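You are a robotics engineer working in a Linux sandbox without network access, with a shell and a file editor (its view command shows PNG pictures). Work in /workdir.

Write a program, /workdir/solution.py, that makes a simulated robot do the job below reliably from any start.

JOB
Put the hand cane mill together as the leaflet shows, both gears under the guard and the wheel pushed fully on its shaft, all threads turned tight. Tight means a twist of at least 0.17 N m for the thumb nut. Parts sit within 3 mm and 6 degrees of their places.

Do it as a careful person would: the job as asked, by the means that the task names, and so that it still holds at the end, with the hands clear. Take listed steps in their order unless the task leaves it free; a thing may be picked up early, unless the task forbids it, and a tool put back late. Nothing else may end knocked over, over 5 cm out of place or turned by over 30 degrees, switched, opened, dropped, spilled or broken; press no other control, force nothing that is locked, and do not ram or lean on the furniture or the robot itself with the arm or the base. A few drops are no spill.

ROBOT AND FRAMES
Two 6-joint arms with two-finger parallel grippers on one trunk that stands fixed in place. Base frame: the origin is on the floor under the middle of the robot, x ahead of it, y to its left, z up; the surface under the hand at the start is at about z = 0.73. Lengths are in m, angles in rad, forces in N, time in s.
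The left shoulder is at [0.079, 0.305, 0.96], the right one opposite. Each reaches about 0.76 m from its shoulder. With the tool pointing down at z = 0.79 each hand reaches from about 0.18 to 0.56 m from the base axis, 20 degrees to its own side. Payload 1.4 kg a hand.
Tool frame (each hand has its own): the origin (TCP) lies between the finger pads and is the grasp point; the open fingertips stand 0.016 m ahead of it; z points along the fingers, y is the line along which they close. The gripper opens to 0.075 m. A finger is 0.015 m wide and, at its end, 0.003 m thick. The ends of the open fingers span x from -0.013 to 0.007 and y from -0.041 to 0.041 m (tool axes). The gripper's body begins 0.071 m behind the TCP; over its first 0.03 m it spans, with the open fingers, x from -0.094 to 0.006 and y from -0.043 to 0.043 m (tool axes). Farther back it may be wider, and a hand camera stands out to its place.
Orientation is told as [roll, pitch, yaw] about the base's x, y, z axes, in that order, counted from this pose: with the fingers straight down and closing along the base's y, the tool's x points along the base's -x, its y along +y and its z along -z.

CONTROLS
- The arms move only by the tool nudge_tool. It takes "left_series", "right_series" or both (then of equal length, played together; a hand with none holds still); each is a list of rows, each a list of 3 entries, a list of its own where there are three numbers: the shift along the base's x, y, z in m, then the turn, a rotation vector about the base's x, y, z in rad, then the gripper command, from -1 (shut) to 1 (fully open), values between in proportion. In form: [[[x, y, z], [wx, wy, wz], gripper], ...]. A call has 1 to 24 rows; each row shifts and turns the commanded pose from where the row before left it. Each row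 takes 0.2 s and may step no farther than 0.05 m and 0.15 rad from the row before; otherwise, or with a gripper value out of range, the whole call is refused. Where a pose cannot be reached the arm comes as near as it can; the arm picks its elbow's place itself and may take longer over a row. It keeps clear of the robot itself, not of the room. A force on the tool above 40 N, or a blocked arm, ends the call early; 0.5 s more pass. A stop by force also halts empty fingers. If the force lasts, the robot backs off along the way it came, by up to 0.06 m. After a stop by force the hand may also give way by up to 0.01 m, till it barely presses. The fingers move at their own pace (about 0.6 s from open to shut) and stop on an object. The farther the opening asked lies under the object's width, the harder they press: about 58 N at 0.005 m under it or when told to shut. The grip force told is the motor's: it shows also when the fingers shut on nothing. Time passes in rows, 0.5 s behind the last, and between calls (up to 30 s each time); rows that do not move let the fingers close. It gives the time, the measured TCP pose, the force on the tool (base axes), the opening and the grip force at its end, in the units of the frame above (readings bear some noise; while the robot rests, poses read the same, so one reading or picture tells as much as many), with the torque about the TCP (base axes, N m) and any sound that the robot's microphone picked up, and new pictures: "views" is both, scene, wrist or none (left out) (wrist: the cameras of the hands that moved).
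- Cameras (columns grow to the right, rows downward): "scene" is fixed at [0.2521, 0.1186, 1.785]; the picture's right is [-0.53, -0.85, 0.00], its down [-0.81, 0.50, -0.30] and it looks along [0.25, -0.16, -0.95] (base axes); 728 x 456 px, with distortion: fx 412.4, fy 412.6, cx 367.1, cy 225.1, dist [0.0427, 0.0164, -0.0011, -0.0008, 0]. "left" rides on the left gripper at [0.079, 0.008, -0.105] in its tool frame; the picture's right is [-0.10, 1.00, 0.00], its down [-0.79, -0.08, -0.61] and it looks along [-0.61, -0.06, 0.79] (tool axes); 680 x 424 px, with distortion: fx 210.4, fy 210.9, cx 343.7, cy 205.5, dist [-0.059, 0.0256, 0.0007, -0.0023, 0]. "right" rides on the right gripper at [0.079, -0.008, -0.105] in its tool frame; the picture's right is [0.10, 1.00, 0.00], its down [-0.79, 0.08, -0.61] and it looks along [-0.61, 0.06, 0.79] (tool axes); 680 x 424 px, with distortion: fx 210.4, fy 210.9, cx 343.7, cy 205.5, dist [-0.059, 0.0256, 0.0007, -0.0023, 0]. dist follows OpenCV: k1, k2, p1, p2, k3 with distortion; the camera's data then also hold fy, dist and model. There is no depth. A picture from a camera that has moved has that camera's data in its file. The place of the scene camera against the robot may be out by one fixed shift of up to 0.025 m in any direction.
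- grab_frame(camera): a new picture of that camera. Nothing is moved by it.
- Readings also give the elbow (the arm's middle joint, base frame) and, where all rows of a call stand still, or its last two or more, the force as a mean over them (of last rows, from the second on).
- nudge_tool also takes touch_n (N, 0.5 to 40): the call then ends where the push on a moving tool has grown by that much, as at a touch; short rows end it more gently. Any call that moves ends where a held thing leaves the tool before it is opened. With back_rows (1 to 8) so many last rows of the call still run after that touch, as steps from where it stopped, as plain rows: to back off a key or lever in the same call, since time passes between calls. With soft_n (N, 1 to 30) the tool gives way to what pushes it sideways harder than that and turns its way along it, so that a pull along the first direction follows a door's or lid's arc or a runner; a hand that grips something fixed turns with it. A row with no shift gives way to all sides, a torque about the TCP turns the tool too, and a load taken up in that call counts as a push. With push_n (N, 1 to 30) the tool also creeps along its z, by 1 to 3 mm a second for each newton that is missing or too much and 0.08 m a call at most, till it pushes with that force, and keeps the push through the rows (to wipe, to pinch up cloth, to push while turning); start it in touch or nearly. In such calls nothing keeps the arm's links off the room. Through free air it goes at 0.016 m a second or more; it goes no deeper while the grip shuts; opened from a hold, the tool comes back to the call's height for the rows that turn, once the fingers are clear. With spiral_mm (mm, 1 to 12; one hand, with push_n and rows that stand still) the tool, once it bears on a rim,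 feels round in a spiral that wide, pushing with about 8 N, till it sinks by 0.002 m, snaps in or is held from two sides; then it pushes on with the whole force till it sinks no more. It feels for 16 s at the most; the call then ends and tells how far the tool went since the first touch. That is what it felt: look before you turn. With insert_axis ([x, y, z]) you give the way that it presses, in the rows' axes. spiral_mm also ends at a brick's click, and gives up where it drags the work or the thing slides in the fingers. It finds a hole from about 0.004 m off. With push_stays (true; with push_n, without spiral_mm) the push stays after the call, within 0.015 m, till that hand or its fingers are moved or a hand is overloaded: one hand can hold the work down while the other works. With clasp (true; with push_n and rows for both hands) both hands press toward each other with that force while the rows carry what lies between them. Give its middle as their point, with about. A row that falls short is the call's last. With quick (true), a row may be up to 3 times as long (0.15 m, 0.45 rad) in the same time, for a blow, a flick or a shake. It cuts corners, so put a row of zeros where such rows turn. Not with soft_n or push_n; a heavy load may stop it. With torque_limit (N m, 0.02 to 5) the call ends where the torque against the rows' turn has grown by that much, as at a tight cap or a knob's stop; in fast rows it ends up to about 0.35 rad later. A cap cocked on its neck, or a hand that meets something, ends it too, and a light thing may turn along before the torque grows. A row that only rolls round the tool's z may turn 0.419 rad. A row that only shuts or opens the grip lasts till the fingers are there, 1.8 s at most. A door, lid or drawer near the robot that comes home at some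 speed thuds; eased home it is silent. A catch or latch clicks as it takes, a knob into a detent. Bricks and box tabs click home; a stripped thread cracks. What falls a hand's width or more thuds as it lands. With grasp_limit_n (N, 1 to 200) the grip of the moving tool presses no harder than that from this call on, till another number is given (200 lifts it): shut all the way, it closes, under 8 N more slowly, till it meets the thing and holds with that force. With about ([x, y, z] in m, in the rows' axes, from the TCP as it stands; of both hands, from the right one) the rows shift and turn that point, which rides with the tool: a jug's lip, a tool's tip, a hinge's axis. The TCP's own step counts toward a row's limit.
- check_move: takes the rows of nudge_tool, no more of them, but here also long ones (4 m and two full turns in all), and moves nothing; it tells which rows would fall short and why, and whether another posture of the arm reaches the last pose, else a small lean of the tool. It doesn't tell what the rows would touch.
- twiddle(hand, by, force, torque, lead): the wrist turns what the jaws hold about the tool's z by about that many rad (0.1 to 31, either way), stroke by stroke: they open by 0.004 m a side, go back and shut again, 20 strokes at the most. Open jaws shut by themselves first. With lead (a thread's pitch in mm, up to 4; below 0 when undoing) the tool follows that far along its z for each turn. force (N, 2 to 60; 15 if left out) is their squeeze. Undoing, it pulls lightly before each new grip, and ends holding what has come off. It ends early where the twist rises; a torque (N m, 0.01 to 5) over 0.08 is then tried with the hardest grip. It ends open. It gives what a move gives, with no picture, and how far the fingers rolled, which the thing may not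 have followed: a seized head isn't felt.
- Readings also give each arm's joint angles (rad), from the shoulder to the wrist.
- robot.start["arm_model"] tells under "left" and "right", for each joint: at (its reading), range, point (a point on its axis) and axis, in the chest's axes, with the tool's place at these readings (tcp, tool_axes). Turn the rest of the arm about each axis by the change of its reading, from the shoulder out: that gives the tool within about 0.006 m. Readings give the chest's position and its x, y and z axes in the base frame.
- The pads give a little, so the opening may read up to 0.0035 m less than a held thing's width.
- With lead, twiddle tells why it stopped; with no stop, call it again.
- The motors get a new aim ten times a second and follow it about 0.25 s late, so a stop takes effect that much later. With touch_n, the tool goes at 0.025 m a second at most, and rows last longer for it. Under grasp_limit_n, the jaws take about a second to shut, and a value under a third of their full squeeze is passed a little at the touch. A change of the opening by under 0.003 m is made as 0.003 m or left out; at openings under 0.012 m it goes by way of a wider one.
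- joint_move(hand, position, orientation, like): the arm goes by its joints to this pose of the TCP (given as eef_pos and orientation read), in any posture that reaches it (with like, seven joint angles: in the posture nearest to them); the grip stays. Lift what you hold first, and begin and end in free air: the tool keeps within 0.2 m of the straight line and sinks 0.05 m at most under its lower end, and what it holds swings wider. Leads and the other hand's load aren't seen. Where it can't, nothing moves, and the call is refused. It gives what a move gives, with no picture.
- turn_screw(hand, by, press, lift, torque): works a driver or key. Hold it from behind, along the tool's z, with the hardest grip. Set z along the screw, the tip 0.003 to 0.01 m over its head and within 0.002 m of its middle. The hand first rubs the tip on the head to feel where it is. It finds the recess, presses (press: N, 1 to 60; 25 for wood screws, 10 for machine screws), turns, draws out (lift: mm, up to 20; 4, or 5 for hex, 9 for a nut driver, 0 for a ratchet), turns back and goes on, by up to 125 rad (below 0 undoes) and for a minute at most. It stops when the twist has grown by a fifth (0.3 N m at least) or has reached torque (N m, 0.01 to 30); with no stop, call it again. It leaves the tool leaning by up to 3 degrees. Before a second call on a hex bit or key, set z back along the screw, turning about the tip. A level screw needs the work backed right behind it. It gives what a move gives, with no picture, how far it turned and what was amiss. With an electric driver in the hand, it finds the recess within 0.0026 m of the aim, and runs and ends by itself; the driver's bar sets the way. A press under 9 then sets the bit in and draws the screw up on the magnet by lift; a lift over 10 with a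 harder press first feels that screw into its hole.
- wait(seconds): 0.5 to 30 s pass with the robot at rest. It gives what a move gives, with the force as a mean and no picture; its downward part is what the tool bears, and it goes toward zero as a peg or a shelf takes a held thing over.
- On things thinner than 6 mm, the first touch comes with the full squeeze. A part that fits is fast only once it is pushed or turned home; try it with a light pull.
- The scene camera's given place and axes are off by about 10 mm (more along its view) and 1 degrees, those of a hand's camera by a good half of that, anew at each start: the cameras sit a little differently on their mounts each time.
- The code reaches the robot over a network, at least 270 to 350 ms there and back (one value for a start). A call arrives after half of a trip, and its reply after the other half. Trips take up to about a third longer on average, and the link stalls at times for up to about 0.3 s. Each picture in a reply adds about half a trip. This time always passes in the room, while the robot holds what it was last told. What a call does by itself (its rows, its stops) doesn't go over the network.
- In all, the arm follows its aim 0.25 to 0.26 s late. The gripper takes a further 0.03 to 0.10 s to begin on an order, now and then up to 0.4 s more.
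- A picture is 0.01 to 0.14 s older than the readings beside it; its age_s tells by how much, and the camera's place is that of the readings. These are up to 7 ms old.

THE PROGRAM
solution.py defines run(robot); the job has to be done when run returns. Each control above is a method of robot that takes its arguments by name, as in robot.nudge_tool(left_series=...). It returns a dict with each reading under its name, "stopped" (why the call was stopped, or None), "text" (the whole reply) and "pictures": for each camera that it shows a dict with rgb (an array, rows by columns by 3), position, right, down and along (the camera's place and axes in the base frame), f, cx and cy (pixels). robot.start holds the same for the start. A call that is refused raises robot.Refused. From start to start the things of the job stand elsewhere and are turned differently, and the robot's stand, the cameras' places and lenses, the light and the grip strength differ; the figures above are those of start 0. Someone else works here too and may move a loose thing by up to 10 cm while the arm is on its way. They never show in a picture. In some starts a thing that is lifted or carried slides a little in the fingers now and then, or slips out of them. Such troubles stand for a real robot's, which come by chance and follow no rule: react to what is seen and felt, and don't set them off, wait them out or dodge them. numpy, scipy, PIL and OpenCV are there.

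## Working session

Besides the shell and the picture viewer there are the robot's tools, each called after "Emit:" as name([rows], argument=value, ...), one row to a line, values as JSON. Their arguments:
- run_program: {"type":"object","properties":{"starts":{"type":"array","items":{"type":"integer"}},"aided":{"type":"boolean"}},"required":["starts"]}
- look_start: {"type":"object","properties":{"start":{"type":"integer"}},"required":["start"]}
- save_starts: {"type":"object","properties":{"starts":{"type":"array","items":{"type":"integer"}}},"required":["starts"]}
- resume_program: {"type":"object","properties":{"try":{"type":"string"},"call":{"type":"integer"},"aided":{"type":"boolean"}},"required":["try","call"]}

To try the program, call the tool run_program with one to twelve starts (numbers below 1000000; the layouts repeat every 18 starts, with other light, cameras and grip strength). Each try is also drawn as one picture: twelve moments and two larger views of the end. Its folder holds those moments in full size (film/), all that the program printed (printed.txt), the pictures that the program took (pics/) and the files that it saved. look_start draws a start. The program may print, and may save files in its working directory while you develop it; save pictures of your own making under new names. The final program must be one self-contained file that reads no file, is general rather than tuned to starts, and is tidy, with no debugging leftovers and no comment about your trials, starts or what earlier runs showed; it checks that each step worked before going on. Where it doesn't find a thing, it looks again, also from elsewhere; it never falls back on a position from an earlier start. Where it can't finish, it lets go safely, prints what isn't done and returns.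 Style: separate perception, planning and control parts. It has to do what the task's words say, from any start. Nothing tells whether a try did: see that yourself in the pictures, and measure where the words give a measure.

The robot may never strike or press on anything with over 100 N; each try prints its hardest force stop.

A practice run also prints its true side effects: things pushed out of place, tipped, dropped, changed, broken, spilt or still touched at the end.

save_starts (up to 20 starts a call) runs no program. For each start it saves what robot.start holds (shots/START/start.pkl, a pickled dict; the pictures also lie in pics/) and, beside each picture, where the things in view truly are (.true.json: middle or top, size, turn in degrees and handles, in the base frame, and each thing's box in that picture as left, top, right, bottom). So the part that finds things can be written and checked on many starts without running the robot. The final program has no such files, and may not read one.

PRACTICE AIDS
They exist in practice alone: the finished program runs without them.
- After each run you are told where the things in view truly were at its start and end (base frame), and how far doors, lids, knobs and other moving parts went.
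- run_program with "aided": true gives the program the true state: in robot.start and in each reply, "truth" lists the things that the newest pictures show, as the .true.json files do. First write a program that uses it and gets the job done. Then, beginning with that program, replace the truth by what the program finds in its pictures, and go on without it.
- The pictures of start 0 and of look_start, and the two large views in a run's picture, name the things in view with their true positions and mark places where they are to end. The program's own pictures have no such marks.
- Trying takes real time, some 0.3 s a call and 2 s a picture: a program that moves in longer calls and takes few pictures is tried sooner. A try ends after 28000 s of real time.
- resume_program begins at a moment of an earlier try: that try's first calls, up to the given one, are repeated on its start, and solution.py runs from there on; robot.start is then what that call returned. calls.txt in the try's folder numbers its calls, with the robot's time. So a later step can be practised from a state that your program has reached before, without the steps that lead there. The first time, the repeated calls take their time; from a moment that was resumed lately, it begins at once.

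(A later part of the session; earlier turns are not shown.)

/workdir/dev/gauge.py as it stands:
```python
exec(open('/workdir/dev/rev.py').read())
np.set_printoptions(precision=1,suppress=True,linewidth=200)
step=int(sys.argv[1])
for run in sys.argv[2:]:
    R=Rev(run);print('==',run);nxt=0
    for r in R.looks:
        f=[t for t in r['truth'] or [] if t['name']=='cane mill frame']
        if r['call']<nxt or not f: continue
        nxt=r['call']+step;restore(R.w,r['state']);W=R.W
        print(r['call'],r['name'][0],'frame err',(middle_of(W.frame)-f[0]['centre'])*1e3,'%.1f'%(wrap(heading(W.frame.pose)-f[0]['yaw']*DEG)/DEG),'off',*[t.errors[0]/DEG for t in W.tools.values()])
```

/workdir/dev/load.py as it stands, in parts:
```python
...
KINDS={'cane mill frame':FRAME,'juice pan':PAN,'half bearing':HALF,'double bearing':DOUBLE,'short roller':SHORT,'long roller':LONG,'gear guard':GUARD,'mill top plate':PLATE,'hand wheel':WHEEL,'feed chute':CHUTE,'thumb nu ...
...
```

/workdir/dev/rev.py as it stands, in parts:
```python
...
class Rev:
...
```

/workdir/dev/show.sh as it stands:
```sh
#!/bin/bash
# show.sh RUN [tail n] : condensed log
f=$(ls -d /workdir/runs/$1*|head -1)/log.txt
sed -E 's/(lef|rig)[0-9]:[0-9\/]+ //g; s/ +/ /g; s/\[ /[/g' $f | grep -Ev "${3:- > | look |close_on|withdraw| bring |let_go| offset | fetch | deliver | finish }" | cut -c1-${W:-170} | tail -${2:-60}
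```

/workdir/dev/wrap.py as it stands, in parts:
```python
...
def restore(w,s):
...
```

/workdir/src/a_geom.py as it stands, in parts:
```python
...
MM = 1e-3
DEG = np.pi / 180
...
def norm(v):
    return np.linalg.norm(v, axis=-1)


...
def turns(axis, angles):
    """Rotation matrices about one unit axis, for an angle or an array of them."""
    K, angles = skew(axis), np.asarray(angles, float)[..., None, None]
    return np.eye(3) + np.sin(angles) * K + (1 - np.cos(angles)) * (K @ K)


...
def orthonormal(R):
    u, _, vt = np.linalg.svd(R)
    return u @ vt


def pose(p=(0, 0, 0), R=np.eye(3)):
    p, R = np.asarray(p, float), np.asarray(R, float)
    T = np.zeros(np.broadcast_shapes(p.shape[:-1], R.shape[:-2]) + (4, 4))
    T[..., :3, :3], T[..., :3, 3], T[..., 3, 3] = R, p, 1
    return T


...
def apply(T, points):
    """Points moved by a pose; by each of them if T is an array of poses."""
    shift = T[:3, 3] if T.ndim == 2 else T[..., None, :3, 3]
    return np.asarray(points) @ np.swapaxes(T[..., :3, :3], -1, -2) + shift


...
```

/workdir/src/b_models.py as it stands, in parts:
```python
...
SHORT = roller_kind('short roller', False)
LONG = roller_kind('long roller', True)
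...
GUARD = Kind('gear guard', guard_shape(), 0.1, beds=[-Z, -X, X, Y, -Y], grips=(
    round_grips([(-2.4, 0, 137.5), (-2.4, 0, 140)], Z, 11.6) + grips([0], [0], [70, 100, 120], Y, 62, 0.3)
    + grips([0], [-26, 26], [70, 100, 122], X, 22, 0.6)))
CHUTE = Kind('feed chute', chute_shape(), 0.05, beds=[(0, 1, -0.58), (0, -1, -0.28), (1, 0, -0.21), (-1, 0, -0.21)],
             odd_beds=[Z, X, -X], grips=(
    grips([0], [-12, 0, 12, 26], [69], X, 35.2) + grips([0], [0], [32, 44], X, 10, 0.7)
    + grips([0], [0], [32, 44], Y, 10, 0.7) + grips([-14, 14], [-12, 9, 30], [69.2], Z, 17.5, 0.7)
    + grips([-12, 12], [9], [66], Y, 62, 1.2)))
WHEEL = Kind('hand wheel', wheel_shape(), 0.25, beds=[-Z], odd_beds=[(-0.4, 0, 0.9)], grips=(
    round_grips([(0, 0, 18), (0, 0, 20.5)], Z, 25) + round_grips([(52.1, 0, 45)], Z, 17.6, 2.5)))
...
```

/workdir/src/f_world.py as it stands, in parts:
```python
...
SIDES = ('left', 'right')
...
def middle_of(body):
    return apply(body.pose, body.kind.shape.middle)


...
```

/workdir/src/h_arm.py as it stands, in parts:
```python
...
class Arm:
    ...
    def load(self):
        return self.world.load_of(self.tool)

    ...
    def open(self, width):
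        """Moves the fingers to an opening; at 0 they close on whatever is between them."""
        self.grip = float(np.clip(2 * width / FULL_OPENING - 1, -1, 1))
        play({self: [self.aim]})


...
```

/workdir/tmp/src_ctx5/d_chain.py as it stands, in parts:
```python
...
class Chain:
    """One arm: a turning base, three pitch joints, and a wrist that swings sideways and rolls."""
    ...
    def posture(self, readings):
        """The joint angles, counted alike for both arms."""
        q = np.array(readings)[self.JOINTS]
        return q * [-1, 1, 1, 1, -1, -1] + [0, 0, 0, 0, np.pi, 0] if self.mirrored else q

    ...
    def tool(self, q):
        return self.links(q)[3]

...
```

```bash
cd /workdir && python dev/gauge.py 1 017_start6 | head -32; W=250 dev/show.sh 017_start6 20000 ' > |search|inspect' | head -16; python dev/gauge.py 1 017_start8 | head -14
```

```text
== 017_start6
0 s frame err [ -9.6 -12.3   2.8] -0.2 off [0. 0. 0. 0. 0. 0.] [0. 0. 0. 0. 0. 0.]
3 r frame err [1.6 1.5 2.8] -0.5 off [0. 0. 0. 0. 0. 0.] [ 0.1  0.   0.  -0.6 -0.2  0.6]
5 r frame err [1.9 1.  2.8] -0.8 off [0. 0. 0. 0. 0. 0.] [-0.1 -0.3 -0.1 -0.1 -0.3  0.3]
7 r frame err [2.5 0.4 2.7] -0.5 off [0. 0. 0. 0. 0. 0.] [ 0.  -0.2 -0.2 -0.1 -0.2  0.7]
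10 l frame err [ 6.5 -4.6  2.7] -1.5 off [ 0.2 -0.3  0.  -4.6  2.5  3.4] [ 0.5  0.1 -0.4 -0.  -0.3  0.2]
12 l frame err [ 9.1 -6.8  2.7] -2.1 off [ 1.2 -0.4 -0.  -4.8  3.   3.8] [ 0.7  0.3 -0.6  0.  -0.4 -0.1]
14 l frame err [ 9.4 -7.7  2.7] -2.1 off [ 1.4 -0.6 -0.  -4.6  3.1  3.8] [ 0.9  0.3 -0.6  0.1 -0.4 -0. ]
16 l frame err [ 11.6 -12.1   2.6] -2.3 off [ 2.  -0.2  0.1 -5.4  3.1  4.1] [ 1.5  0.3 -0.7  0.1 -0.4  0.3]
18 l frame err [ 11.8 -12.7   2.6] -2.3 off [ 2.2 -0.3  0.2 -5.8  3.2  4.2] [ 1.6  0.3 -0.7  0.1 -0.4  0.4]
20 s frame err [ 11.8 -12.5   2.6] -2.3 off [ 2.2 -0.3  0.2 -5.8  3.2  4.2] [ 1.6  0.3 -0.7  0.1 -0.4  0.4]
22 l frame err [ 12.1 -12.9   2.6] -2.4 off [ 2.4 -0.5  0.2 -6.   3.6  4.3] [ 1.6  0.3 -0.7  0.  -0.4  0.4]
24 l frame err [ 13.  -15.    2.5] -2.4 off [ 2.6 -0.5  0.1 -6.1  3.6  4.5] [ 2.   0.2 -0.7  0.  -0.3  0.7]
26 l frame err [ 12.9 -15.    2.5] -2.3 off [ 2.7 -0.7  0.3 -6.1  3.7  4.6] [ 2.   0.2 -0.7  0.  -0.3  0.8]
28 l frame err [ 12.8 -15.1   2.5] -2.3 off [ 2.7 -0.7  0.5 -6.3  3.7  4.6] [ 2.   0.2 -0.7  0.1 -0.3  0.8]
30 l frame err [ 12.9 -15.4   2.5] -2.3 off [ 2.7 -0.8  0.5 -6.3  3.7  4.7] [ 2.1  0.2 -0.7  0.1 -0.2  0.9]
32 l frame err [ 13.  -15.5   2.5] -2.3 off [ 2.8 -0.8  0.3 -6.2  3.7  4.7] [ 2.1  0.2 -0.7  0.1 -0.2  0.9]
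34 l frame err [ 13.  -15.6   2.5] -2.2 off [ 2.8 -0.9  0.4 -6.2  3.7  4.8] [ 2.1  0.2 -0.7  0.1 -0.2  0.9]
36 l frame err [ 13.3 -17.    2.6] -2.3 off [ 3.  -0.8  0.2 -6.2  3.7  4.8] [ 2.3  0.1 -0.7  0.1 -0.2  1.1]
39 l frame err [ 13.3 -17.    2.6] -2.3 off [ 3.  -0.8  0.2 -6.2  3.7  4.9] [ 2.3  0.1 -0.7  0.1 -0.2  1.1]
41 l frame err [ 13.4 -17.4   2.5] -2.3 off [ 3.  -0.8  0.2 -6.2  3.7  4.9] [ 2.4  0.1 -0.7  0.1 -0.2  1.1]
44 l frame err [ 13.4 -17.5   2.5] -2.3 off [ 3.  -0.7  0.1 -6.2  3.7  4.9] [ 2.4  0.1 -0.7  0.1 -0.2  1.1]
46 l frame err [ 13.4 -17.6   2.5] -2.3 off [ 3.  -0.8  0.1 -6.2  3.8  4.9] [ 2.4  0.1 -0.6  0.1 -0.2  1.2]
48 l frame err [ 13.4 -17.3   2.5] -2.3 off [ 3.  -0.8  0.1 -6.1  3.8  4.9] [ 2.4  0.1 -0.6  0.1 -0.2  1.1]
51 l frame err [ 13.5 -17.5   2.5] -2.3 off [ 3.  -0.6  0.  -6.2  3.8  4.9] [ 2.4  0.1 -0.6  0.1 -0.2  1.1]
55 r frame err [ 13.2 -17.5   2.5] -2.3 off [ 3.  -0.6  0.  -6.2  3.8  4.9] [ 2.3  0.1 -0.8  0.2 -0.2  1. ]
59 l frame err [ 13.2 -17.4   2.5] -2.3 off [ 3.  -0.7  0.1 -6.2  3.8  4.9] [ 2.3  0.1 -0.8  0.2 -0.2  1. ]
61 l frame err [ 13.1 -17.4   2.5] -2.3 off [ 3.  -0.7  0.1 -6.3  3.8  4.9] [ 2.3  0.1 -0.8  0.2 -0.2  1. ]
64 r frame err [ 12.5 -18.1   2.5] -2.4 off [ 3.1 -0.7  0.1 -6.3  3.8  4.9] [ 2.2 -0.1 -0.6  0.1 -0.3  0.8]
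66 r frame err [ 12.  -18.4   2.5] -2.5 off [ 3.2 -0.7  0.1 -6.3  3.8  4.9] [ 2.3 -0.3 -0.4  0.1 -0.3  0.8]
69 l frame err [ 12.  -18.4   2.5] -2.5 off [ 3.1 -0.7  0.1 -6.3  3.8  4.9] [ 2.3 -0.3 -0.4  0.1 -0.3  0.8]
72 r frame err [ 11.7 -18.6   2.5] -2.5 off [ 3.2 -0.7  0.2 -6.3  3.8  4.9] [ 2.3 -0.5 -0.4 -0.  -0.3  0.8]
0 survey
0 look scene fra0:71/505 lon15:69/110 gea9:67/104 sho7:67/105 top16:82/131 han17:69/211 jui8:70/151 dou12:54/24 dou4:69/57 hal13:52/44 hal3:3/48L hal5:69/43
0 look left fra0:29/432 han17:40/75 lon15:27/59
0 look right fra0:65/347 lon15:58/77 han17:67/157 gea9:64/143 sho7:58/120 dou12:42/69 jui8:70/112 hal11:41/57 hal13:61/49 dou4:63/91 thu14:78/28 hal5:68/50 thu6:76/35
3 look right fra0:71/131 lon15:67/194 han17:74/272 top16:78/173 dou12:56/87 hal11:52/64 hal13:62/74 thu14:82/49
5 look right lon15:70/236 fra0:67/24 top16:79/244 han17:70/315 dou12:57/112 hal13:42/89 hal11:54/55 thu14:82/61
7 look right fra0:65/482 gea9:56/170 lon15:63/113 jui8:45/39 dou12:75/118 hal11:54/81 han17:75/166
10 look left sho7:70/171 gea9:60/125 jui8:65/176 dou4:42/56 hal5:44/89 thu6:79/49
12 look left gea9:74/351 sho7:62/188 jui8:66/233 dou4:46/121 hal5:50/77
14 look left gea9:62/102 sho7:62/119 jui8:67/164 dou4:40/87 fra0:59/202 hal5:40/50
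14 _turn_frame_right
14 TRUTH F[0.502, -0.082]107.0
14 CHECKPOINT survey call 14 t 80 cpu 14
14 place_frame
14 locate half_bearing3
14 -> fit 0.45/80[564.6 67.7 756.4] fit 0.40/79[571.5 63.6 742.2] fit 0.40/71[566.5 67.4 753.6]
== 017_start8
0 s frame err [0.4 7.9 2.8] -0.6 off [0. 0. 0. 0. 0. 0.] [0. 0. 0. 0. 0. 0.]
3 r frame err [-11.9   7.    2.8] 0.1 off [-0.2  0.1  0.   3.4  1.7  0.6] [ 0.3  0.   0.2  1.4  0.4 -3.1]
5 r frame err [-11.6   7.2   2.8] 0.2 off [-0.2  0.1  0.   3.4  1.7  0.6] [ 0.4  0.   0.2  1.3  0.4 -3. ]
7 r frame err [-11.2   7.    2.7] 0.2 off [-0.2  0.1 -0.   3.4  1.7  0.6] [ 0.2 -0.   0.3  1.2  0.4 -3.3]
10 l frame err [-11.1   7.6   2.7] 0.2 off [-0.4  0.2 -0.1  3.6  1.8  0.3] [ 0.1 -0.1  0.3  1.2  0.4 -3.3]
12 l frame err [-12.    7.9   2.7] 0.2 off [-0.5  0.2 -0.1  3.7  1.8  0.3] [ 0.1 -0.1  0.3  1.2  0.4 -3.3]
14 l frame err [-12.    7.8   2.7] 0.2 off [-0.5  0.3 -0.1  3.7  1.8  0.3] [ 0.1 -0.1  0.3  1.3  0.4 -3.3]
16 l frame err [-12.8   9.4   2.6] 0.3 off [-0.7  0.2  0.   3.7  1.8  0.2] [-0.1 -0.2  0.4  1.3  0.4 -3.3]
18 l frame err [-12.7   9.    2.6] 0.3 off [-0.4  0.   0.   4.   2.2  0.5] [-0.  -0.1  0.4  1.3  0.4 -3.3]
20 l frame err [-12.9   9.1   2.6] 0.3 off [-0.4  0.   0.   4.1  2.2  0.5] [-0.  -0.1  0.4  1.3  0.4 -3.2]
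22 l frame err [-13.4   8.1   2.6] 0.3 off [-0.2  0.1 -0.1  4.3  2.2  0.6] [ 0.1 -0.2  0.5  1.3  0.4 -3.2]
27 l frame err [-13.5   7.9   2.6] 0.3 off [-0.2  0.1 -0.1  4.3  2.2  0.6] [ 0.2 -0.2  0.4  1.3  0.5 -3.1]
29 l frame err [-13.6   7.9   2.6] 0.3 off [-0.2  0.1 -0.   4.2  2.2  0.6] [ 0.2 -0.2  0.4  1.3  0.5 -3. ]Traceback (most recent call last):
  File "/workdir/dev/gauge.py", line 10, in <module>
    print(r['call'],r['name'][0],'frame err',(middle_of(W.frame)-f[0]['centre'])*1e3,'%.1f'%(wrap(heading(W.frame.pose)-f[0]['yaw']*DEG)/DEG),'off',*[t.errors[0]/DEG for t in W.tools.values()])
    ~~~~~^^^^^^^^^^^^^^^^^^^^^^^^^^^^^^^^^^^^^^^^^^^^^^^^^^^^^^^^^^^^^^^^^^^^^^^^^^^^^^^^^^^^^^^^^^^^^^^^^^^^^^^^^^^^^^^^^^^^^^^^^^^^^^^^^^^^^^^^^^^^^^^^^^^^^^^^^^^^^^^^^^^^^^^^^^^^^^^^^^^^^^^^
BrokenPipeError: [Errno 32] Broken pipe
Traceback (most recent call last):
  File "/workdir/dev/gauge.py", line 10, in <module>
    print(r['call'],r['name'][0],'frame err',(middle_of(W.frame)-f[0]['centre'])*1e3,'%.1f'%(wrap(heading(W.frame.pose)-f[0]['yaw']*DEG)/DEG),'off',*[t.errors[0]/DEG for t in W.tools.values()])
    ~~~~~^^^^^^^^^^^^^^^^^^^^^^^^^^^^^^^^^^^^^^^^^^^^^^^^^^^^^^^^^^^^^^^^^^^^^^^^^^^^^^^^^^^^^^^^^^^^^^^^^^^^^^^^^^^^^^^^^^^^^^^^^^^^^^^^^^^^^^^^^^^^^^^^^^^^^^^^^^^^^^^^^^^^^^^^^^^^^^^^^^^^^^^^
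BrokenPipeError: [Errno 32] Broken pipe
```

```bash
cd /workdir && cat > dev/armfit.py <<'E'
"""True tool poses from looks and truth; cached."""
exec(open('/workdir/dev/rev.py').read())
out={}
for run in sys.argv[1:]:
    R=Rev(run);rows={s:[] for s in SIDES}
    for r in R.looks:
        if r['name']=='scene' or r['call']<3: continue
        restore(R.w,r['state']);W=R.W;A=[];B=[];wt=[];tool=W.tools[r['name']];cam=W.cameras[r['name']].pose
        for b in [W.frame]+W.parts:
            c=[t for t in r['truth'] or [] if KINDS.get(t['name']) is b.kind]
            if b.lost or b.held or not c or b.kind in (CHUTE,GUARD,WHEEL,SHORT,LONG) : continue
            m=middle_of(b)-(b is W.frame)*2.8*MM*Z;t=min(c,key=lambda t:norm(t['centre']-m))
            if norm(t['centre']-m)<.032: A.append(m);B.append(t['centre']);wt.append(1/(0.1+norm(m-tool.pose[:3,3]))**2)
        if len(A)<3: continue
        A,B,wt=np.array(A),np.array(B),np.array(wt);a,b=wt@A/wt.sum(),wt@B/wt.sum()
        if np.sqrt(wt@norm((A-a)[:,:2])**2/wt.sum())<.06: continue
        H=((A-a)*wt[:,None]).T@(B-b);yaw=np.arctan2(H[0,1]-H[1,0],H[0,0]+H[1,1]);Rz=turns(Z,yaw);G=pose(b-Rz@a,Rz)
        if np.sqrt(wt@norm(apply(G,A)-B)**2/wt.sum())>.003: continue
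        rows[r['name']].append((r['call'],tool.q.copy(),G@tool.pose,tool.load,G@cam))
    out[run]=(R.L['start']['arm_model'],pose(R.L['start']['chest position'],orthonormal(np.transpose(R.L['start']['chest axes']))),rows);print(run,[len(v) for v in rows.values()])
pickle.dump(out,open('/workdir/tmp/armfit.pkl','wb'))
E
python dev/armfit.py 017_start{0,4,5,6,7,8,9,10,12,15}
cat > tmp/t.py <<'E'
exec(open('/workdir/dev/load.py').read())
np.set_printoptions(precision=1,suppress=True,linewidth=200)
from scipy.optimize import least_squares
D=pickle.load(open('tmp/armfit.pkl','rb'))
for run,(am,chest,rows) in D.items():
  for side in SIDES:
    ch=Chain(am[side],chest);rs=rows[side];keep=[rs[0]]
    for r in rs:
        if min(norm(r[1]-k[1]) for k in keep)>.25: keep.append(r)
    q=np.array([r[1] for r in keep]);T=np.array([r[2] for r in keep]);read=ch.tool(q)
    def res(P): return np.c_[(P[:,:3,3]-T[:,:3,3])*1e3,Rotation.from_matrix(P[:,:3,:3]@T[:,:3,:3].transpose(0,2,1)).as_rotvec()/DEG*2]
    models={'joints':(6,lambda x:ch.tool(q+x*DEG)),
      'j+tooltrans':(9,lambda x:ch.tool(q+x[:6]*DEG)@pose(x[6:]*MM)),
      'j+basetrans':(9,lambda x:pose(x[6:]*MM)@ch.tool(q+x[:6]*DEG)),
      'j+tool6':(12,lambda x:ch.tool(q+x[:6]*DEG)@pose(x[6:9]*MM,Rotation.from_rotvec(x[9:]*DEG).as_matrix()))}
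    print(run[4:],side,len(keep),'raw pos err rms',np.sqrt((res(read)[:,:3]**2).mean(0)),'mean',-res(read)[:,:3].mean(0))
    for n,(k,f) in models.items():
        s=least_squares(lambda x:np.r_[res(f(x)).ravel(),x*0.02],np.zeros(k),loss='soft_l1');e=res(f(s.x))
        if run[-1] in '68' or n=='joints': print('    %-12s'%n,'%.1f mm %.2f deg'%(np.sqrt((e[:,:3]**2).sum(1).mean()),np.sqrt((e[:,3:]**2).sum(1).mean())/2),s.x)
E
python tmp/t.py
```

```text
017_start0 [71, 72]
017_start4 [260, 200]
017_start5 [127, 84]
017_start6 [110, 73]
017_start7 [80, 84]
017_start8 [78, 78]
017_start9 [68, 84]
017_start10 [96, 56]
017_start12 [103, 86]
017_start15 [86, 83]
start0 left 29 raw pos err rms [2.  1.2 1.9] mean [-0.4 -0.   0. ]
    joints       2.4 mm 0.40 deg [-0.3 -0.5  1.  -1.1 -1.5 -2.2]
start0 right 21 raw pos err rms [2.7 2.4 2. ] mean [ 2.  -0.7 -1.1]
    joints       3.0 mm 0.37 deg [-0.6  0.6 -0.7  0.9 -1.7  2.7]
start4 left 108 raw pos err rms [1.6 1.8 2.5] mean [-0.   0.3 -0.8]
    joints       1.9 mm 0.45 deg [-0.6  0.   0.  -0.1 -2.  -2.3]
start4 right 85 raw pos err rms [2.3 3.8 2.8] mean [ 1.4 -1.4 -1.2]
    joints       4.2 mm 0.47 deg [ 0.2  1.2 -1.9  2.1 -0.2  1.4]
start5 left 42 raw pos err rms [1.7 4.1 2.1] mean [ 1.   2.7 -1.4]
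    joints       3.8 mm 0.55 deg [-0.3  0.6 -0.7  1.1  0.1 -0.1]
start5 right 26 raw pos err rms [2.6 2.4 1.8] mean [ 1.1  0.2 -1.5]
    joints       2.2 mm 0.39 deg [-0.5  0.4 -0.5  0.4 -1.1  4.5]
start6 left 59 raw pos err rms [8.3 9.3 9.7] mean [-6.2 -3.5  2.2]
    joints       13.2 mm 0.61 deg [ 1.6 -4.5  7.4 -8.8  3.9  5.4]
    j+tooltrans  11.8 mm 0.61 deg [  1.9  -3.3   8.  -10.9   3.9   5.7  -0.1   1.7 -13.1]
    j+basetrans  2.1 mm 0.43 deg [  1.1  -0.2   0.5  -6.5   3.8   5.  -25.6   1.6   2.7]
    j+tool6      11.8 mm 0.61 deg [  1.9  -3.2   8.  -10.9   3.8   3.   -0.1  -0.3 -13.1  -0.1  -0.1  -2.7]
start6 right 34 raw pos err rms [0.9 1.3 1.3] mean [-0.2 -0.7  0.2]
    joints       1.9 mm 0.51 deg [-0.1 -0.3  0.4 -0.3 -0.3  0.6]
    j+tooltrans  1.7 mm 0.50 deg [-0.1 -0.   0.3 -0.4 -0.4  0.6  0.3  0.3 -1.6]
    j+basetrans  1.8 mm 0.53 deg [-0.1 -0.3  0.7 -0.5 -0.3  0.5  0.9 -0.4  1.2]
    j+tool6      1.7 mm 0.50 deg [-0.1 -0.   0.3 -0.4 -0.4  0.3  0.3  0.  -1.6 -0.  -0.  -0.3]
start7 left 35 raw pos err rms [1.6 4.1 2.1] mean [ 0.8  2.7 -1.7]
    joints       3.8 mm 0.53 deg [ 0.   0.9 -1.2  1.4  0.8 -0.8]
start7 right 22 raw pos err rms [1.2 2.5 2.4] mean [ 0.2 -2.1 -0.3]
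    joints       2.5 mm 0.44 deg [ 0.7  0.   0.2  0.1  1.3 -0.2]
start8 left 27 raw pos err rms [ 5.  11.2  7.8] mean [ 2.2  8.3 -7.2]
    joints       10.1 mm 0.65 deg [-0.2  3.8 -5.4  6.3  2.   0.1]
    j+tooltrans  9.7 mm 0.58 deg [-0.4  2.4 -4.7  7.2  2.  -0.2 -3.9 -1.7  8.6]
    j+basetrans  1.6 mm 0.41 deg [ 0.7  0.2  0.3  5.   2.2  0.9 20.6 -0.9 -2.7]
    j+tool6      9.5 mm 0.70 deg [-0.4  2.3 -4.4  6.8  2.   0.4 -3.7 -1.2  8.2  0.   0.3  0.6]
start8 right 21 raw pos err rms [2.3 6.  3.6] mean [ 0.2 -4.6 -3. ]
    joints       4.5 mm 0.48 deg [ 0.6  0.8 -1.   1.8  0.1 -3.5]
    j+tooltrans  4.4 mm 0.50 deg [ 0.7  0.7 -1.   1.9  0.1 -3.4  0.   0.8  0.8]
    j+basetrans  1.5 mm 0.41 deg [-0.1  0.2  0.1  1.5 -0.  -4.1  6.7 -4.7  0.5]
    j+tool6      4.3 mm 0.50 deg [ 0.6  0.6 -0.9  1.8 -0.1 -2.4  0.2  1.8  1.  -0.3  0.3  1. ]
start9 left 27 raw pos err rms [2.6 3.8 3.5] mean [ 1.   1.5 -2.8]
    joints       4.5 mm 0.37 deg [ 0.5  1.6 -2.2  2.5  1.7 -0.9]
start9 right 26 raw pos err rms [0.8 2.6 1.6] mean [ 0.4 -2.  -0.7]
    joints       2.2 mm 0.39 deg [ 0.4  0.5 -0.6  0.9  0.6  1.4]
start10 left 35 raw pos err rms [2.5 4.  4.1] mean [ 0.6  1.5 -2.4]
    joints       4.2 mm 0.35 deg [-0.8  1.2 -1.7  1.8 -2.7 -3.9]
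start10 right 16 raw pos err rms [ 2.1 10.3 10.6] mean [  0.3  -8.5 -10. ]
    joints       6.8 mm 0.69 deg [ 1.4  2.5 -2.8  3.8  1.7 -2.5]
start12 left 53 raw pos err rms [2.2 3.2 3.9] mean [0.  2.8 1.9]
    joints       3.2 mm 0.43 deg [-1.1 -0.5  0.6 -0.6 -2.3 -0.3]
start12 right 26 raw pos err rms [2.6 6.5 6. ] mean [ 1.8 -4.4 -5.4]
    joints       6.1 mm 0.60 deg [ 0.2  1.8 -2.4  3.2 -1.2  0.2]
start15 left 32 raw pos err rms [4.  5.3 3.4] mean [-1.6 -0.4  1.9]
    joints       7.5 mm 0.54 deg [-0.  -2.2  3.6 -4.2  0.1  1.6]
start15 right 21 raw pos err rms [1.5 2.5 2.3] mean [ 0.9 -1.9 -1.9]
    joints       1.8 mm 0.37 deg [-0.4  0.3 -0.3  0.3 -2.1 -1.5]
```

```bash
cd /workdir && cat > tmp/t.py <<'E'
exec(open('/workdir/dev/load.py').read())
np.set_printoptions(precision=1,suppress=True,linewidth=200)
from scipy.optimize import least_squares
D=pickle.load(open('tmp/armfit.pkl','rb'));out=[]
for run,(am,chest,rows) in D.items():
  for side in SIDES:
    ch=Chain(am[side],chest);rs=rows[side];keep=[rs[0]]
    for r in rs:
        if min(norm(r[1]-k[1]) for k in keep)>.25: keep.append(r)
    q=np.array([r[1] for r in keep]);T=np.array([r[2] for r in keep]);read=ch.tool(q)
    def res(P): return np.c_[(P[:,:3,3]-T[:,:3,3])*1e3,Rotation.from_matrix(P[:,:3,:3]@T[:,:3,:3].transpose(0,2,1)).as_rotvec()/DEG*2]
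    f=lambda x:pose(x[6:]*MM)@ch.tool(q+x[:6]*DEG)
    s=least_squares(lambda x:np.r_[res(f(x)).ravel(),x*0.02],np.zeros(9),loss='soft_l1');e=res(f(s.x));x=s.x
    q0=ch.posture(am[side]['at'])
    e0=lambda q0:(ch.tool(q0+x[:6]*DEG)-ch.tool(q0))[:3,3]*1e3+x[6:]
    print(run[4:],side[0],'%.1f mm %.2f deg'%(np.sqrt((e[:,:3]**2).sum(1).mean()),np.sqrt((e[:,3:]**2).sum(1).mean())/2),x,'err at start',e0(q0))
    out.append((side,ch,x))
for side in SIDES:
    o=[v for v in out if v[0]==side]
    def r(p): return np.concatenate([(ch.tool(p+x[:6]*DEG)-ch.tool(p))[:3,3]*1e3+x[6:] for _,ch,x in o])
    s=least_squares(lambda p:np.r_[r(p),(p-o[0][1].posture(am[side]['at']))*1],o[0][1].posture(am[side]['at']));print(side,s.x/DEG,o[0][1].tool(s.x).round(3).tolist(),'rms',r(s.x).reshape(-1,3).std(0),r(s.x).reshape(-1,3).mean(0))
print(np.array([x for _,_,x in out]).std(0))
E
python tmp/t.py
```

```text
start0 l 1.9 mm 0.44 deg [-0.1  0.1  0.6 -1.4 -1.5 -2.  -1.1  3.2  2.9] err at start [ 3.   1.6 -1. ]
start0 r 1.4 mm 0.31 deg [-0.5 -0.1  0.6  0.5 -1.6  2.8  5.   2.6  1. ] err at start [ 0.3 -2.1 -0.1]
start4 l 1.8 mm 0.44 deg [-0.6  0.2 -0.2 -0.1 -2.  -2.3 -0.9  0.7  0.2] err at start [ 1.8  0.5 -0.8]
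start4 r 2.7 mm 0.50 deg [ 0.1  0.1 -0.   1.4 -0.3  1.4  6.1  0.6  0.3] err at start [0.4 1.3 1.1]
start5 l 2.0 mm 0.50 deg [-0.  -0.5  0.7  0.9  0.1  0.1  6.1  0.6 -1.5] err at start [-0.4 -2.  -1.3]
start5 r 1.5 mm 0.39 deg [-0.6 -0.   0.4  0.2 -1.1  4.4  3.3  1.2  0.6] err at start [ 1.6 -3.1 -0.5]
start6 l 2.1 mm 0.43 deg [  1.1  -0.2   0.5  -6.5   3.8   5.  -25.6   1.6   2.7] err at start [-1.9  9.3 -0.7]
start6 r 1.8 mm 0.53 deg [-0.1 -0.3  0.7 -0.5 -0.3  0.5  0.9 -0.4  1.2] err at start [ 0.2 -1.2 -0.5]
start7 l 1.7 mm 0.51 deg [ 0.2 -0.4  1.   0.8  0.8 -0.6  7.3 -0.4 -0.3] err at start [-0.1 -1.6 -1.3]
start7 r 1.9 mm 0.43 deg [ 0.2 -0.3  0.4  0.1  1.2 -0.6  2.5 -3.1 -1. ] err at start [-0.2 -0.9 -0.8]
start8 l 1.6 mm 0.41 deg [ 0.7  0.2  0.3  5.   2.2  0.9 20.6 -0.9 -2.7] err at start [-0.9 -4.9  1.2]
start8 r 1.5 mm 0.41 deg [-0.1  0.2  0.1  1.5 -0.  -4.1  6.7 -4.7  0.5] err at start [ 0.2 -1.7  0.7]
start9 l 1.4 mm 0.33 deg [ 0.5  0.3 -0.   1.9  1.8 -0.9  7.8 -2.1 -0.3] err at start [-0.4 -1.6  0.9]
start9 r 1.3 mm 0.38 deg [ 0.1 -0.   0.2  0.7  0.6  1.2  3.9 -1.6  0.2] err at start [ 0.1 -2.   0.3]
start10 l 1.4 mm 0.33 deg [-0.7 -0.1  0.4  1.2 -2.7 -3.7  6.9  0.5 -0.8] err at start [ 3.7 -4.6 -2.1]
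start10 r 2.9 mm 0.75 deg [ 0.4  0.3  1.   2.5  1.4 -3.4 14.6 -3.   0.6] err at start [ 4.4  9.2 -2.6]
start12 l 2.7 mm 0.46 deg [-0.7 -0.4  0.7 -0.8 -2.3  0.  -0.4  3.5  0.8] err at start [ 1.4  0.5 -1.5]
start12 r 2.5 mm 0.45 deg [-0.4 -0.1  0.8  2.3 -1.3 -0.3 11.9  0.5  0.2] err at start [1.  6.8 0.2]
start15 l 2.1 mm 0.41 deg [  0.1   0.2   0.3  -3.6   0.1   1.7 -12.8   2.9   3.9] err at start [-0.3  8.  -0. ]
start15 r 1.4 mm 0.37 deg [-0.5 -0.2  0.4  0.2 -2.  -1.5  2.3  0.7 -0.4] err at start [ 0.9 -2.4 -1.1]
left [ 0.8 39.6 83.6 55.7 92.6  2.1] [[-1.0, -0.022, 0.019, 0.447], [-0.021, 0.999, 0.044, 0.3], [-0.02, 0.044, -0.999, 0.838], [0.0, 0.0, 0.0, 1.0]] rms [0.7 0.3 0.3] [-0.2  0.9 -0.3]
right [ 1.6 54.9 56.6 71.  94.2 -9.4] [[-0.98, 0.194, -0.041, 0.493], [0.19, 0.979, 0.075, -0.293], [0.054, 0.065, -0.996, 0.841], [0.0, 0.0, 0.0, 1.0]] rms [0.5 0.8 0.6] [ 0.1 -0.5  0. ]
[0.5 0.2 0.3 2.3 1.7 2.4 9.3 2.2 1.5]
```

```bash
cd /workdir
W=130 dev/show.sh 017_start7 20000 'zzz' | awk '$1>=919 && $1<=1085' | grep -v 'search\|inspect' | sed -E 's/ (lon|han|gea|top|jui|thu|hal|dou|sho)[0-9]+:[0-9\/]+L?//g' | awk '/ > /{n++; if(n%3==0||$1>1030)print;next}1' | head -120
```

```text
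920 look left fra0:73/373 *fee10:71/229
920 deliver left feed chute 
920 insert left feed chute 
921 MOVED feed chute [524. 11. 784.] [262. 70. 930.] tilt 10
922 MOVED feed chute [262. 70. 930.] [270. -45. 815.] tilt 1
923 look left fra0:73/147 *fee10:74/234
924 > l 5 p [281.4 -36.5 854. ] lag [0.6 1.1 -0.4] [0. -0.4 -0.3] F [0.3 -1.8 -1.4] w 35.8
927 > l 5 p [282.1 -36.8 854.8] lag [-0.2 1.4 -1.3] [0.4 -0. -0.1] F [0.1 0.2 -0.3] w 35.8
928 look left fra0:70/104 *fee10:71/239
929 _enter left feed chute 
931 > l 5 p [300.7 -24.3 842.6] lag [0.2 0. -0.3] [0. 0.2 0.1] F [-0.5 1. 0.7] w 35.8
932 look left *fee10:67/159
935 > l 5 p [301.4 -23.8 842.3] lag [-0.4 -0.5 0.3] [-0.6 -0. 0.2] F [-1.4 0.1 -0.8] w 35.8
937 look left *fee10:67/155
939 > l 2 p [300.4 -23.7 837.8] lag [0.5 -0.4 -4.1] [0.4 0.2 0.1] F [-2.1 -0.6 6.5] w 35.6
942 > l 5 p [301.8 -24.6 843.1] lag [-0.2 0.3 -0.4] [0. -0.1 -0. ] F [0.6 0.1 1. ] w 35.6
944 look left *fee10:75/126
946 > l 3 p [293.2 -25.6 843.2] lag [0.1 -0.9 -0.8] [-0.4 0.6 0.7] F [-2.7 -0.7 3.4] w 35.6
949 > l 5 p [294.1 -26.9 842.5] lag [-0.8 0.2 -2.1] [-0.2 0.3 -0.1] F [-1.8 0.4 6.6] w 35.6
951 look left fra0:68/96 *fee10:69/207
953 > l 3 p [295.7 -24.8 842. ] lag [-2.9 -2.4 -0.7] [-0.7 1. 0.2] F [-0.8 -0.2 6.2] w 35.6
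953 _glance [284.9 -33.3 769.5] 
956 look right fra0:64/183 fee10:55/124 hal11:
957 > r 15 p [273.6 -431.8 970.2] lag [-1.8 -0.6 -0.2] [-0.1 0.2 0. ] F [2.7 0.1 0.5] w 75.0
960 > l 5 p [295.7 -25.9 840.7] lag [-0.4 -0.1 -0.7] [-0. 0.5 -0.1] F [-1.4 -3.5 8.1] w 35.6
962 look left fra0:57/100 *fee10:73/222
964 > l 6 p [295.3 -25.8 834.6] lag [0.9 -0.2 1.5] [0.2 -0.6 -0.2] F [1.8 2.5 -0.9] w 35.6
967 look left fra0:71/113 *fee10:73/198
968 > l 5 p [296.2 -25.1 836.3] lag [0.2 -0.9 -0.2] [-0.5 0.1 -0.1] F [2.2 2.7 -0.2] w 35.6
971 > l 5 p [296.6 -25.4 836.4] lag [-0.1 -0.5 -0.2] [-0.3 -0. 0. ] F [1.1 2.5 0.1] w 35.6
972 look left fra0:77/104 *fee10:73/198
975 > l 5 p [295.5 -28.8 838.8] lag [1.1 2.9 -2.8] [0.7 -0.4 0. ] F [-1.1 -0.9 6.6] w 35.6
977 look left fra0:55/104 *fee10:67/248
979 > l 3 p [297.8 -27.1 837.6] lag [-4. -0.4 0.4] [-0.4 1.9 0.1] F [0.5 1.1 5.2] w 35.6
982 > l 5 p [294.5 -27.3 836.6] lag [-0.7 -0.1 -0.6] [-0.2 0. -0.1] F [0.2 0.2 6.8] w 35.6
984 look left fra0:71/96 *fee10:76/254
986 > l 3 p [299.8 -24.4 836.4] lag [-1.9 -0.9 0.1] [-0.7 0.7 0.2] F [-0.5 -0.3 8.2] w 35.8
989 > l 5 p [298.6 -24.6 835.6] lag [-0.8 -0.7 -1.1] [-0.1 -0. -0.1] F [1.2 -1.5 11.9] w 35.8
991 look left fra0:76/111 *fee10:71/199
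993 > l 3 p [300.9 -23.6 835.9] lag [-2.9 -1.6 0.2] [-0.4 1.1 0.3] F [0.7 -0.7 7.8] w 35.6
996 > l 5 p [298.1 -24.7 835. ] lag [-0.1 -0.5 -0.9] [-0.2 -0.2 0. ] F [1.1 -1.2 12.1] w 35.6
998 look left fra0:77/97 *fee10:69/208
1000 > l 5 p [297.2 -24.8 834.8] lag [0.8 -0.5 -1.2] [-0.1 -0.3 -0.5] F [-0.5 2.1 12.4] w 35.6
1003 look left fra0:61/92 *fee10:69/251
1004 > l 5 p [298.1 -24.8 833.9] lag [-0.3 -0.6 -0.7] [-0.2 0. 0.3] F [-0.1 1.2 13.9] w 35.6
1007 > l 5 p [297.9 -25.7 833.4] lag [-0.1 0.3 -0.2] [-0.2 -0.1 0.4] F [-0.7 3.4 13.3] w 35.6
1008 look left fra0:62/98 *fee10:70/211
1011 > l 6 p [298.6 -25.8 833.8] lag [-2.6 0.3 0.1] [2.2 -3.4 0.1] F [0.1 0.7 12.5] w 35.6
1013 look left fra0:68/103 *fee10:65/247
1015 > l 3 p [298.3 -26.1 833.7] lag [-2.2 0.6 1.3] [2.5 -4.6 -0.2] F [0.2 1.7 8.7] w 35.6
1018 > l 6 p [297.9 -26.2 833.1] lag [-1.7 0.8 -0.2] [2.7 -4.9 -0.3] F [0.9 -0.5 9.7] w 35.6
1020 look left fra0:65/109 *fee10:63/243
1022 > l 6 p [290.1 -30.5 824.3] lag [6. 5.7 9.6] [5.3 -9.3 -0.6] F [-0.2 3.3 -0.4] w 35.6
1025 > l 10 p [289.6 -30.3 822.6] lag [6.8 6. 9.3] [5.4 -9.6 -0.6] F [-0.1 -0.2 -0.7] w 35.6
1027 look left fra0:74/116 *fee10:67/249
1029 > l 22 p [299.1 -27.8 830.1] lag [-3.5 3.9 -6.2] [9. -12.3 0.5] F [1.2 -1.2 9.5] w 35.6
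1030 _glance [253.3 -56.6 767.5] 
1031 > r 18 p [293.9 -129.9 805.6] lag [0.5 2.2 -1.5] [0.5 -0.1 0.2] F [0.2 0.4 0.5] w 75.0
1032 look right fra0:56/176 fee10:65/129 rig2:65/240
1033 > r 18 p [272.1 -431.2 970.6] lag [-0.3 -1.2 -0.6] [0.1 0.2 -0.5] F [0.3 0.3 -0.8] w 75.0
1034 > l 5 p [289.1 -32.6 825.4] lag [6.6 9.7 8.8] [10.7 -16.7 0.2] F [0. -0.9 -1.4] w 35.6
1035 > l 14 p [287.6 -33.1 823.8] lag [8.1 10.2 10.4] [10.7 -16.9 0.8] F [0.4 0.5 -1.9] w 35.6
1036 > l 15 p [286.8 -35.7 824.7] lag [8.9 12.8 9.4] [10.8 -16.8 1. ] F [1.8 -1.6 -0.5] w 35.6
1037 > l 16 p [286.5 -34.7 823.9] lag [9.2 11.7 10.3] [10.5 -16.9 1.1] F [0.9 -0.7 -2. ] w 35.6
1038 look left fra0:69/132 *fee10:69/263
1039 > l 17 p [287. -33.9 822.8] lag [9.1 10.6 9.9] [10.7 -17. 0.6] F [-0.1 -0.1 -1.2] w 35.6
1040 > l 17 p [287. -33.9 822.8] lag [9.1 10.7 9.9] [10.7 -17. 0.6] F [0.1 0. -0.8] w 35.6
1041 > l 17 p [287. -33.9 822.8] lag [9.1 10.7 9.9] [10.7 -17. 0.6] F [0.2 -0.7 -1.2] w 35.6
1042 > l 17 p [287. -33.9 822.8] lag [9.1 10.7 9.9] [10.7 -17. 0.6] F [0.4 -0.9 -1.5] w 35.6
1043 look left fra0:71/122 *fee10:69/262
1044 > l 17 p [286.9 -34. 822.7] lag [9.1 10.6 9.7] [10.9 -17. 0.5] F [-0.6 -1.1 -0.3] w 35.6
1045 > l 16 p [287.1 -33.1 822.1] lag [8.8 9.7 10.4] [10.6 -17.1 0.6] F [1. -0.9 -1.8] w 35.6
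1046 > l 15 p [299.9 2.1 826.1] lag [-5. -27. 7.8] [-5.4 -21.1 10.3] F [-9.8 -15.7 -0.7] w 35.6
1047 MOVED cane mill frame [346. -4. 809.] [373. 55. 809.] tilt 0
1047 MOVED juice pan [345. -3. 756.] [373. 54. 756.] tilt 0
1047 MOVED half bearing [320. 42. 784.] [368. 108. 784.] tilt 0
1047 MOVED double bearing [320. 42. 819.] [368. 108. 819.] tilt 0
1047 MOVED half bearing [368. 108. 784.] [368. 108. 854.] tilt 180
1047 MOVED half bearing [373. -50. 784.] [380. 3. 784.] tilt 0
1047 MOVED double bearing [373. -50. 819.] [380. 3. 819.] tilt 0
1047 MOVED half bearing [373. -50. 854.] [380. 3. 854.] tilt 180
1047 MOVED short roller [344. 1. 796.] [374. 62. 796.] tilt 90
1047 MOVED long roller [351. -10. 842.] [375. 48. 842.] tilt 90
1047 MOVED mill top plate [346. -3. 878.] [373. 56. 878.] tilt 0
1047 MOVED feed chute [281. -5. 795.] [315. 89. 799.] tilt 38
1047 MOVED thumb nut [306. 37. 916.] [344. 105. 888.] tilt 0
1047 > l 15 p [326.6 77.9 827.9] lag [-32.7 -105.2 7.5] [-36.1 -15.5 17.9] F [-9.6 -16.1 -6.8] w 35.6
1048 look left fra0:3/92 *fee10:0/0
1049 MOVED cane mill frame [373. 55. 809.] [375. 60. 809.] tilt 0
1049 MOVED juice pan [373. 54. 756.] [374. 58. 756.] tilt 0
1049 MOVED half bearing [368. 108. 784.] [370. 112. 784.] tilt 0
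1049 MOVED double bearing [368. 108. 819.] [371. 112. 819.] tilt 0
1049 MOVED half bearing [368. 108. 854.] [371. 112. 854.] tilt 180
1049 MOVED half bearing [380. 3. 784.] [379. 7. 784.] tilt 0
1049 MOVED double bearing [380. 3. 819.] [379. 7. 819.] tilt 0
1049 MOVED half bearing [380. 3. 854.] [379. 7. 854.] tilt 180
1049 MOVED short roller [374. 62. 796.] [375. 66. 796.] tilt 90
1049 MOVED mill top plate [373. 56. 878.] [375. 60. 878.] tilt 0
1049 MOVED thumb nut [344. 105. 888.] [346. 110. 888.] tilt 0
1049 > l 15 p [328.3 83. 830.6] lag [-34.1 -110.4 4.5] [-40.1 -12.7 18.5] F [-10.7 -16.4 -5.2] w 35.6
1050 > l 14 p [328.4 83.2 830.8] lag [-34.2 -110.7 4.2] [-40.5 -11.8 18.4] F [-9.4 -17.3 -6.5] w 35.6
1051 > l 14 p [328.5 83.2 831. ] lag [-34.3 -110.7 4. ] [-40.5 -11.8 18.4] F [-9.8 -16.6 -6.9] w 35.6
1052 > l 17 p [328.5 83.2 831.1] lag [-34.3 -110.7 3.9] [-40.5 -11.8 18.3] F [-10.2 -16.6 -5.9] w 35.6
1053 look left fra0:4/107 *fee10:0/0
1054 > l 24 p [328.5 83.5 831.4] lag [-34.3 -111. -0.9] [-40.5 -11.7 18.3] F [-10. -17.3 -5.5] w 35.6
1056 > l 44 p [329.4 85. 835.3] lag [-35.2 -112.8 -9.2] [-41.9 -11.1 17.5] F [-9.7 -18.1 -6.7] w 35.6
1058 MOVED cane mill frame [375. 61. 809.] [384. 85. 809.] tilt 0
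1058 MOVED juice pan [374. 59. 756.] [383. 83. 756.] tilt 0
1058 MOVED half bearing [371. 113. 784.] [389. 137. 784.] tilt 0
1058 MOVED double bearing [372. 113. 819.] [389. 137. 819.] tilt 0
1058 MOVED half bearing [372. 113. 854.] [389. 137. 854.] tilt 180
1058 MOVED half bearing [379. 8. 784.] [380. 32. 784.] tilt 0
1058 MOVED double bearing [379. 8. 819.] [380. 32. 819.] tilt 0
1058 MOVED half bearing [379. 8. 854.] [380. 32. 854.] tilt 180
1058 MOVED short roller [375. 67. 796.] [385. 90. 796.] tilt 90
1058 MOVED long roller [377. 53. 842.] [385. 78. 842.] tilt 90
1058 MOVED mill top plate [375. 62. 878.] [385. 86. 878.] tilt 0
1058 MOVED feed chute [322. 100. 808.] [323. 141. 847.] tilt 50
1058 MOVED thumb nut [347. 112. 888.] [365. 140. 888.] tilt 0
1058 > l 41 p [334. 119.5 873.7] lag [-39.4 -149.3 -36.6] [-49.5 -12.1 5.7] F [-8.4 -10.9 -20.6] w 35.6
```

```bash
cd /workdir && W=150 dev/show.sh 017_start6 20000 'zzz' | grep -B9 -A7 '!! nudge' | sed -E 's/ (lon|han|gea|top|jui|thu|hal|dou|sho|fee)[0-9]+:[0-9\/]+L?//g'
```

```text
323 install half bearing
323 fetch half_bearing3 half bearing 
323 route L 5.5
323 pick half_bearing3 left w23 g[-0. 11.4 12.3] z[0 -41 -91] seat 
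323 close_on half_bearing3 left w23 g[-0. 11.4 12.3] z[0 -41 -91] seat
324 > l 1 p [349.6 -48.2 864.3] lag [1.4 -1.6 -2.6] [0.1 -0.3 -0.3] F [-1.1 1.8 -0.2] w 44.0
327 > l 57 p [320.8 185.9 1092.5] lag [239. -120.2 -289.3] [-48.3 27. 77.1] F [1.4 -1. 0.5] w 44.0
328 look left fra0:62/534 *hal3:51/46
329 > l 5 p [321.4 184.5 1093.2] lag [239.4 -120.7 -289.5] [-48.2 27.1 77.5] F [0.1 -0.7 0.1] w 44.0
331 !! nudge_tool stopped in row 20 (left hand): the force on the tool passed its limit at 46 N (the readings are from after the stop) (hand on the ro
331 > l 65 p [269. 259.5 786.1] lag [0. 0. 0.] [0. 0. 0.] F [1.7 -0.5 -0.8] w 44.0
331 TROUBLE close_on the left arm stopped: stopped in row 20 (left hand): the force on the tool passed its limit at 46 N (the readings are from after 
331 TROUBLE pick the left arm stopped: stopped in row 20 (left hand): the force on the tool passed its limit at 46 N (the readings are from after the 
331 TROUBLE fetch the left arm stopped: stopped in row 20 (left hand): the force on the tool passed its limit at 46 N (the readings are from after the
331 recover 
331 fetch half_bearing3 half bearing 
331 route LL 6.5
--
964 look left fra0:64/284 *thu6:81/67
964 OFF [-0.5 0.1 5.8] 0.9
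964 tighten thumb_nut6 thumb nut
965 > l 1 p [291.7 34.2 942.7] lag [-1.2 1.3 1.5] [-0. 0. 0.1] F [0.8 -1.9 -0.3] w 37.7
966 > l 15 p [293.9 44.1 932. ] lag [-1.3 -6.8 0.1] [4.3 -0.9 -7.8] F [-0.9 1.2 -0.2] w 37.7
967 look left fra0:61/286 *thu6:74/74
968 > l 6 p [293. 46.4 919. ] lag [-0.2 -8.7 -10.7] [4.7 -1.2 -8.3] F [3.7 1.9 23.3] w 37.5
969 > l 5 p [292.4 47. 918.5] lag [0.5 -9.3 -10.2] [4.5 -1.2 -8.2] F [4.1 2.4 23.2] w 37.5
970 > l 9 p [291.1 44.7 916.5] lag [0.7 -8.6 -8.7] [-1.5 0.3 0.6] F [4.9 3.6 34.9] w 37.2
971 !! nudge_tool stopped in row 3 (left hand): the force on the tool passed its limit at 45 N (the readings are from after the stop); the commanded p
971 > l 6 p [293.2 44.1 922.7] lag [0. 0. 0.] [0. 0. 0.] F [2.5 1.1 13.8] w 37.5
971 TROUBLE tighten the left arm stopped: stopped in row 3 (left hand): the force on the tool passed its limit at 45 N (the readings are from after th
971 TROUBLE finish the left arm stopped: stopped in row 3 (left hand): the force on the tool passed its limit at 45 N (the readings are from after the
971 recover 
971 finish thumb_nut6 thumb nut
971 examine thumb_nut6 thumb nut
972 look left fra0:62/274 *thu6:71/71
```

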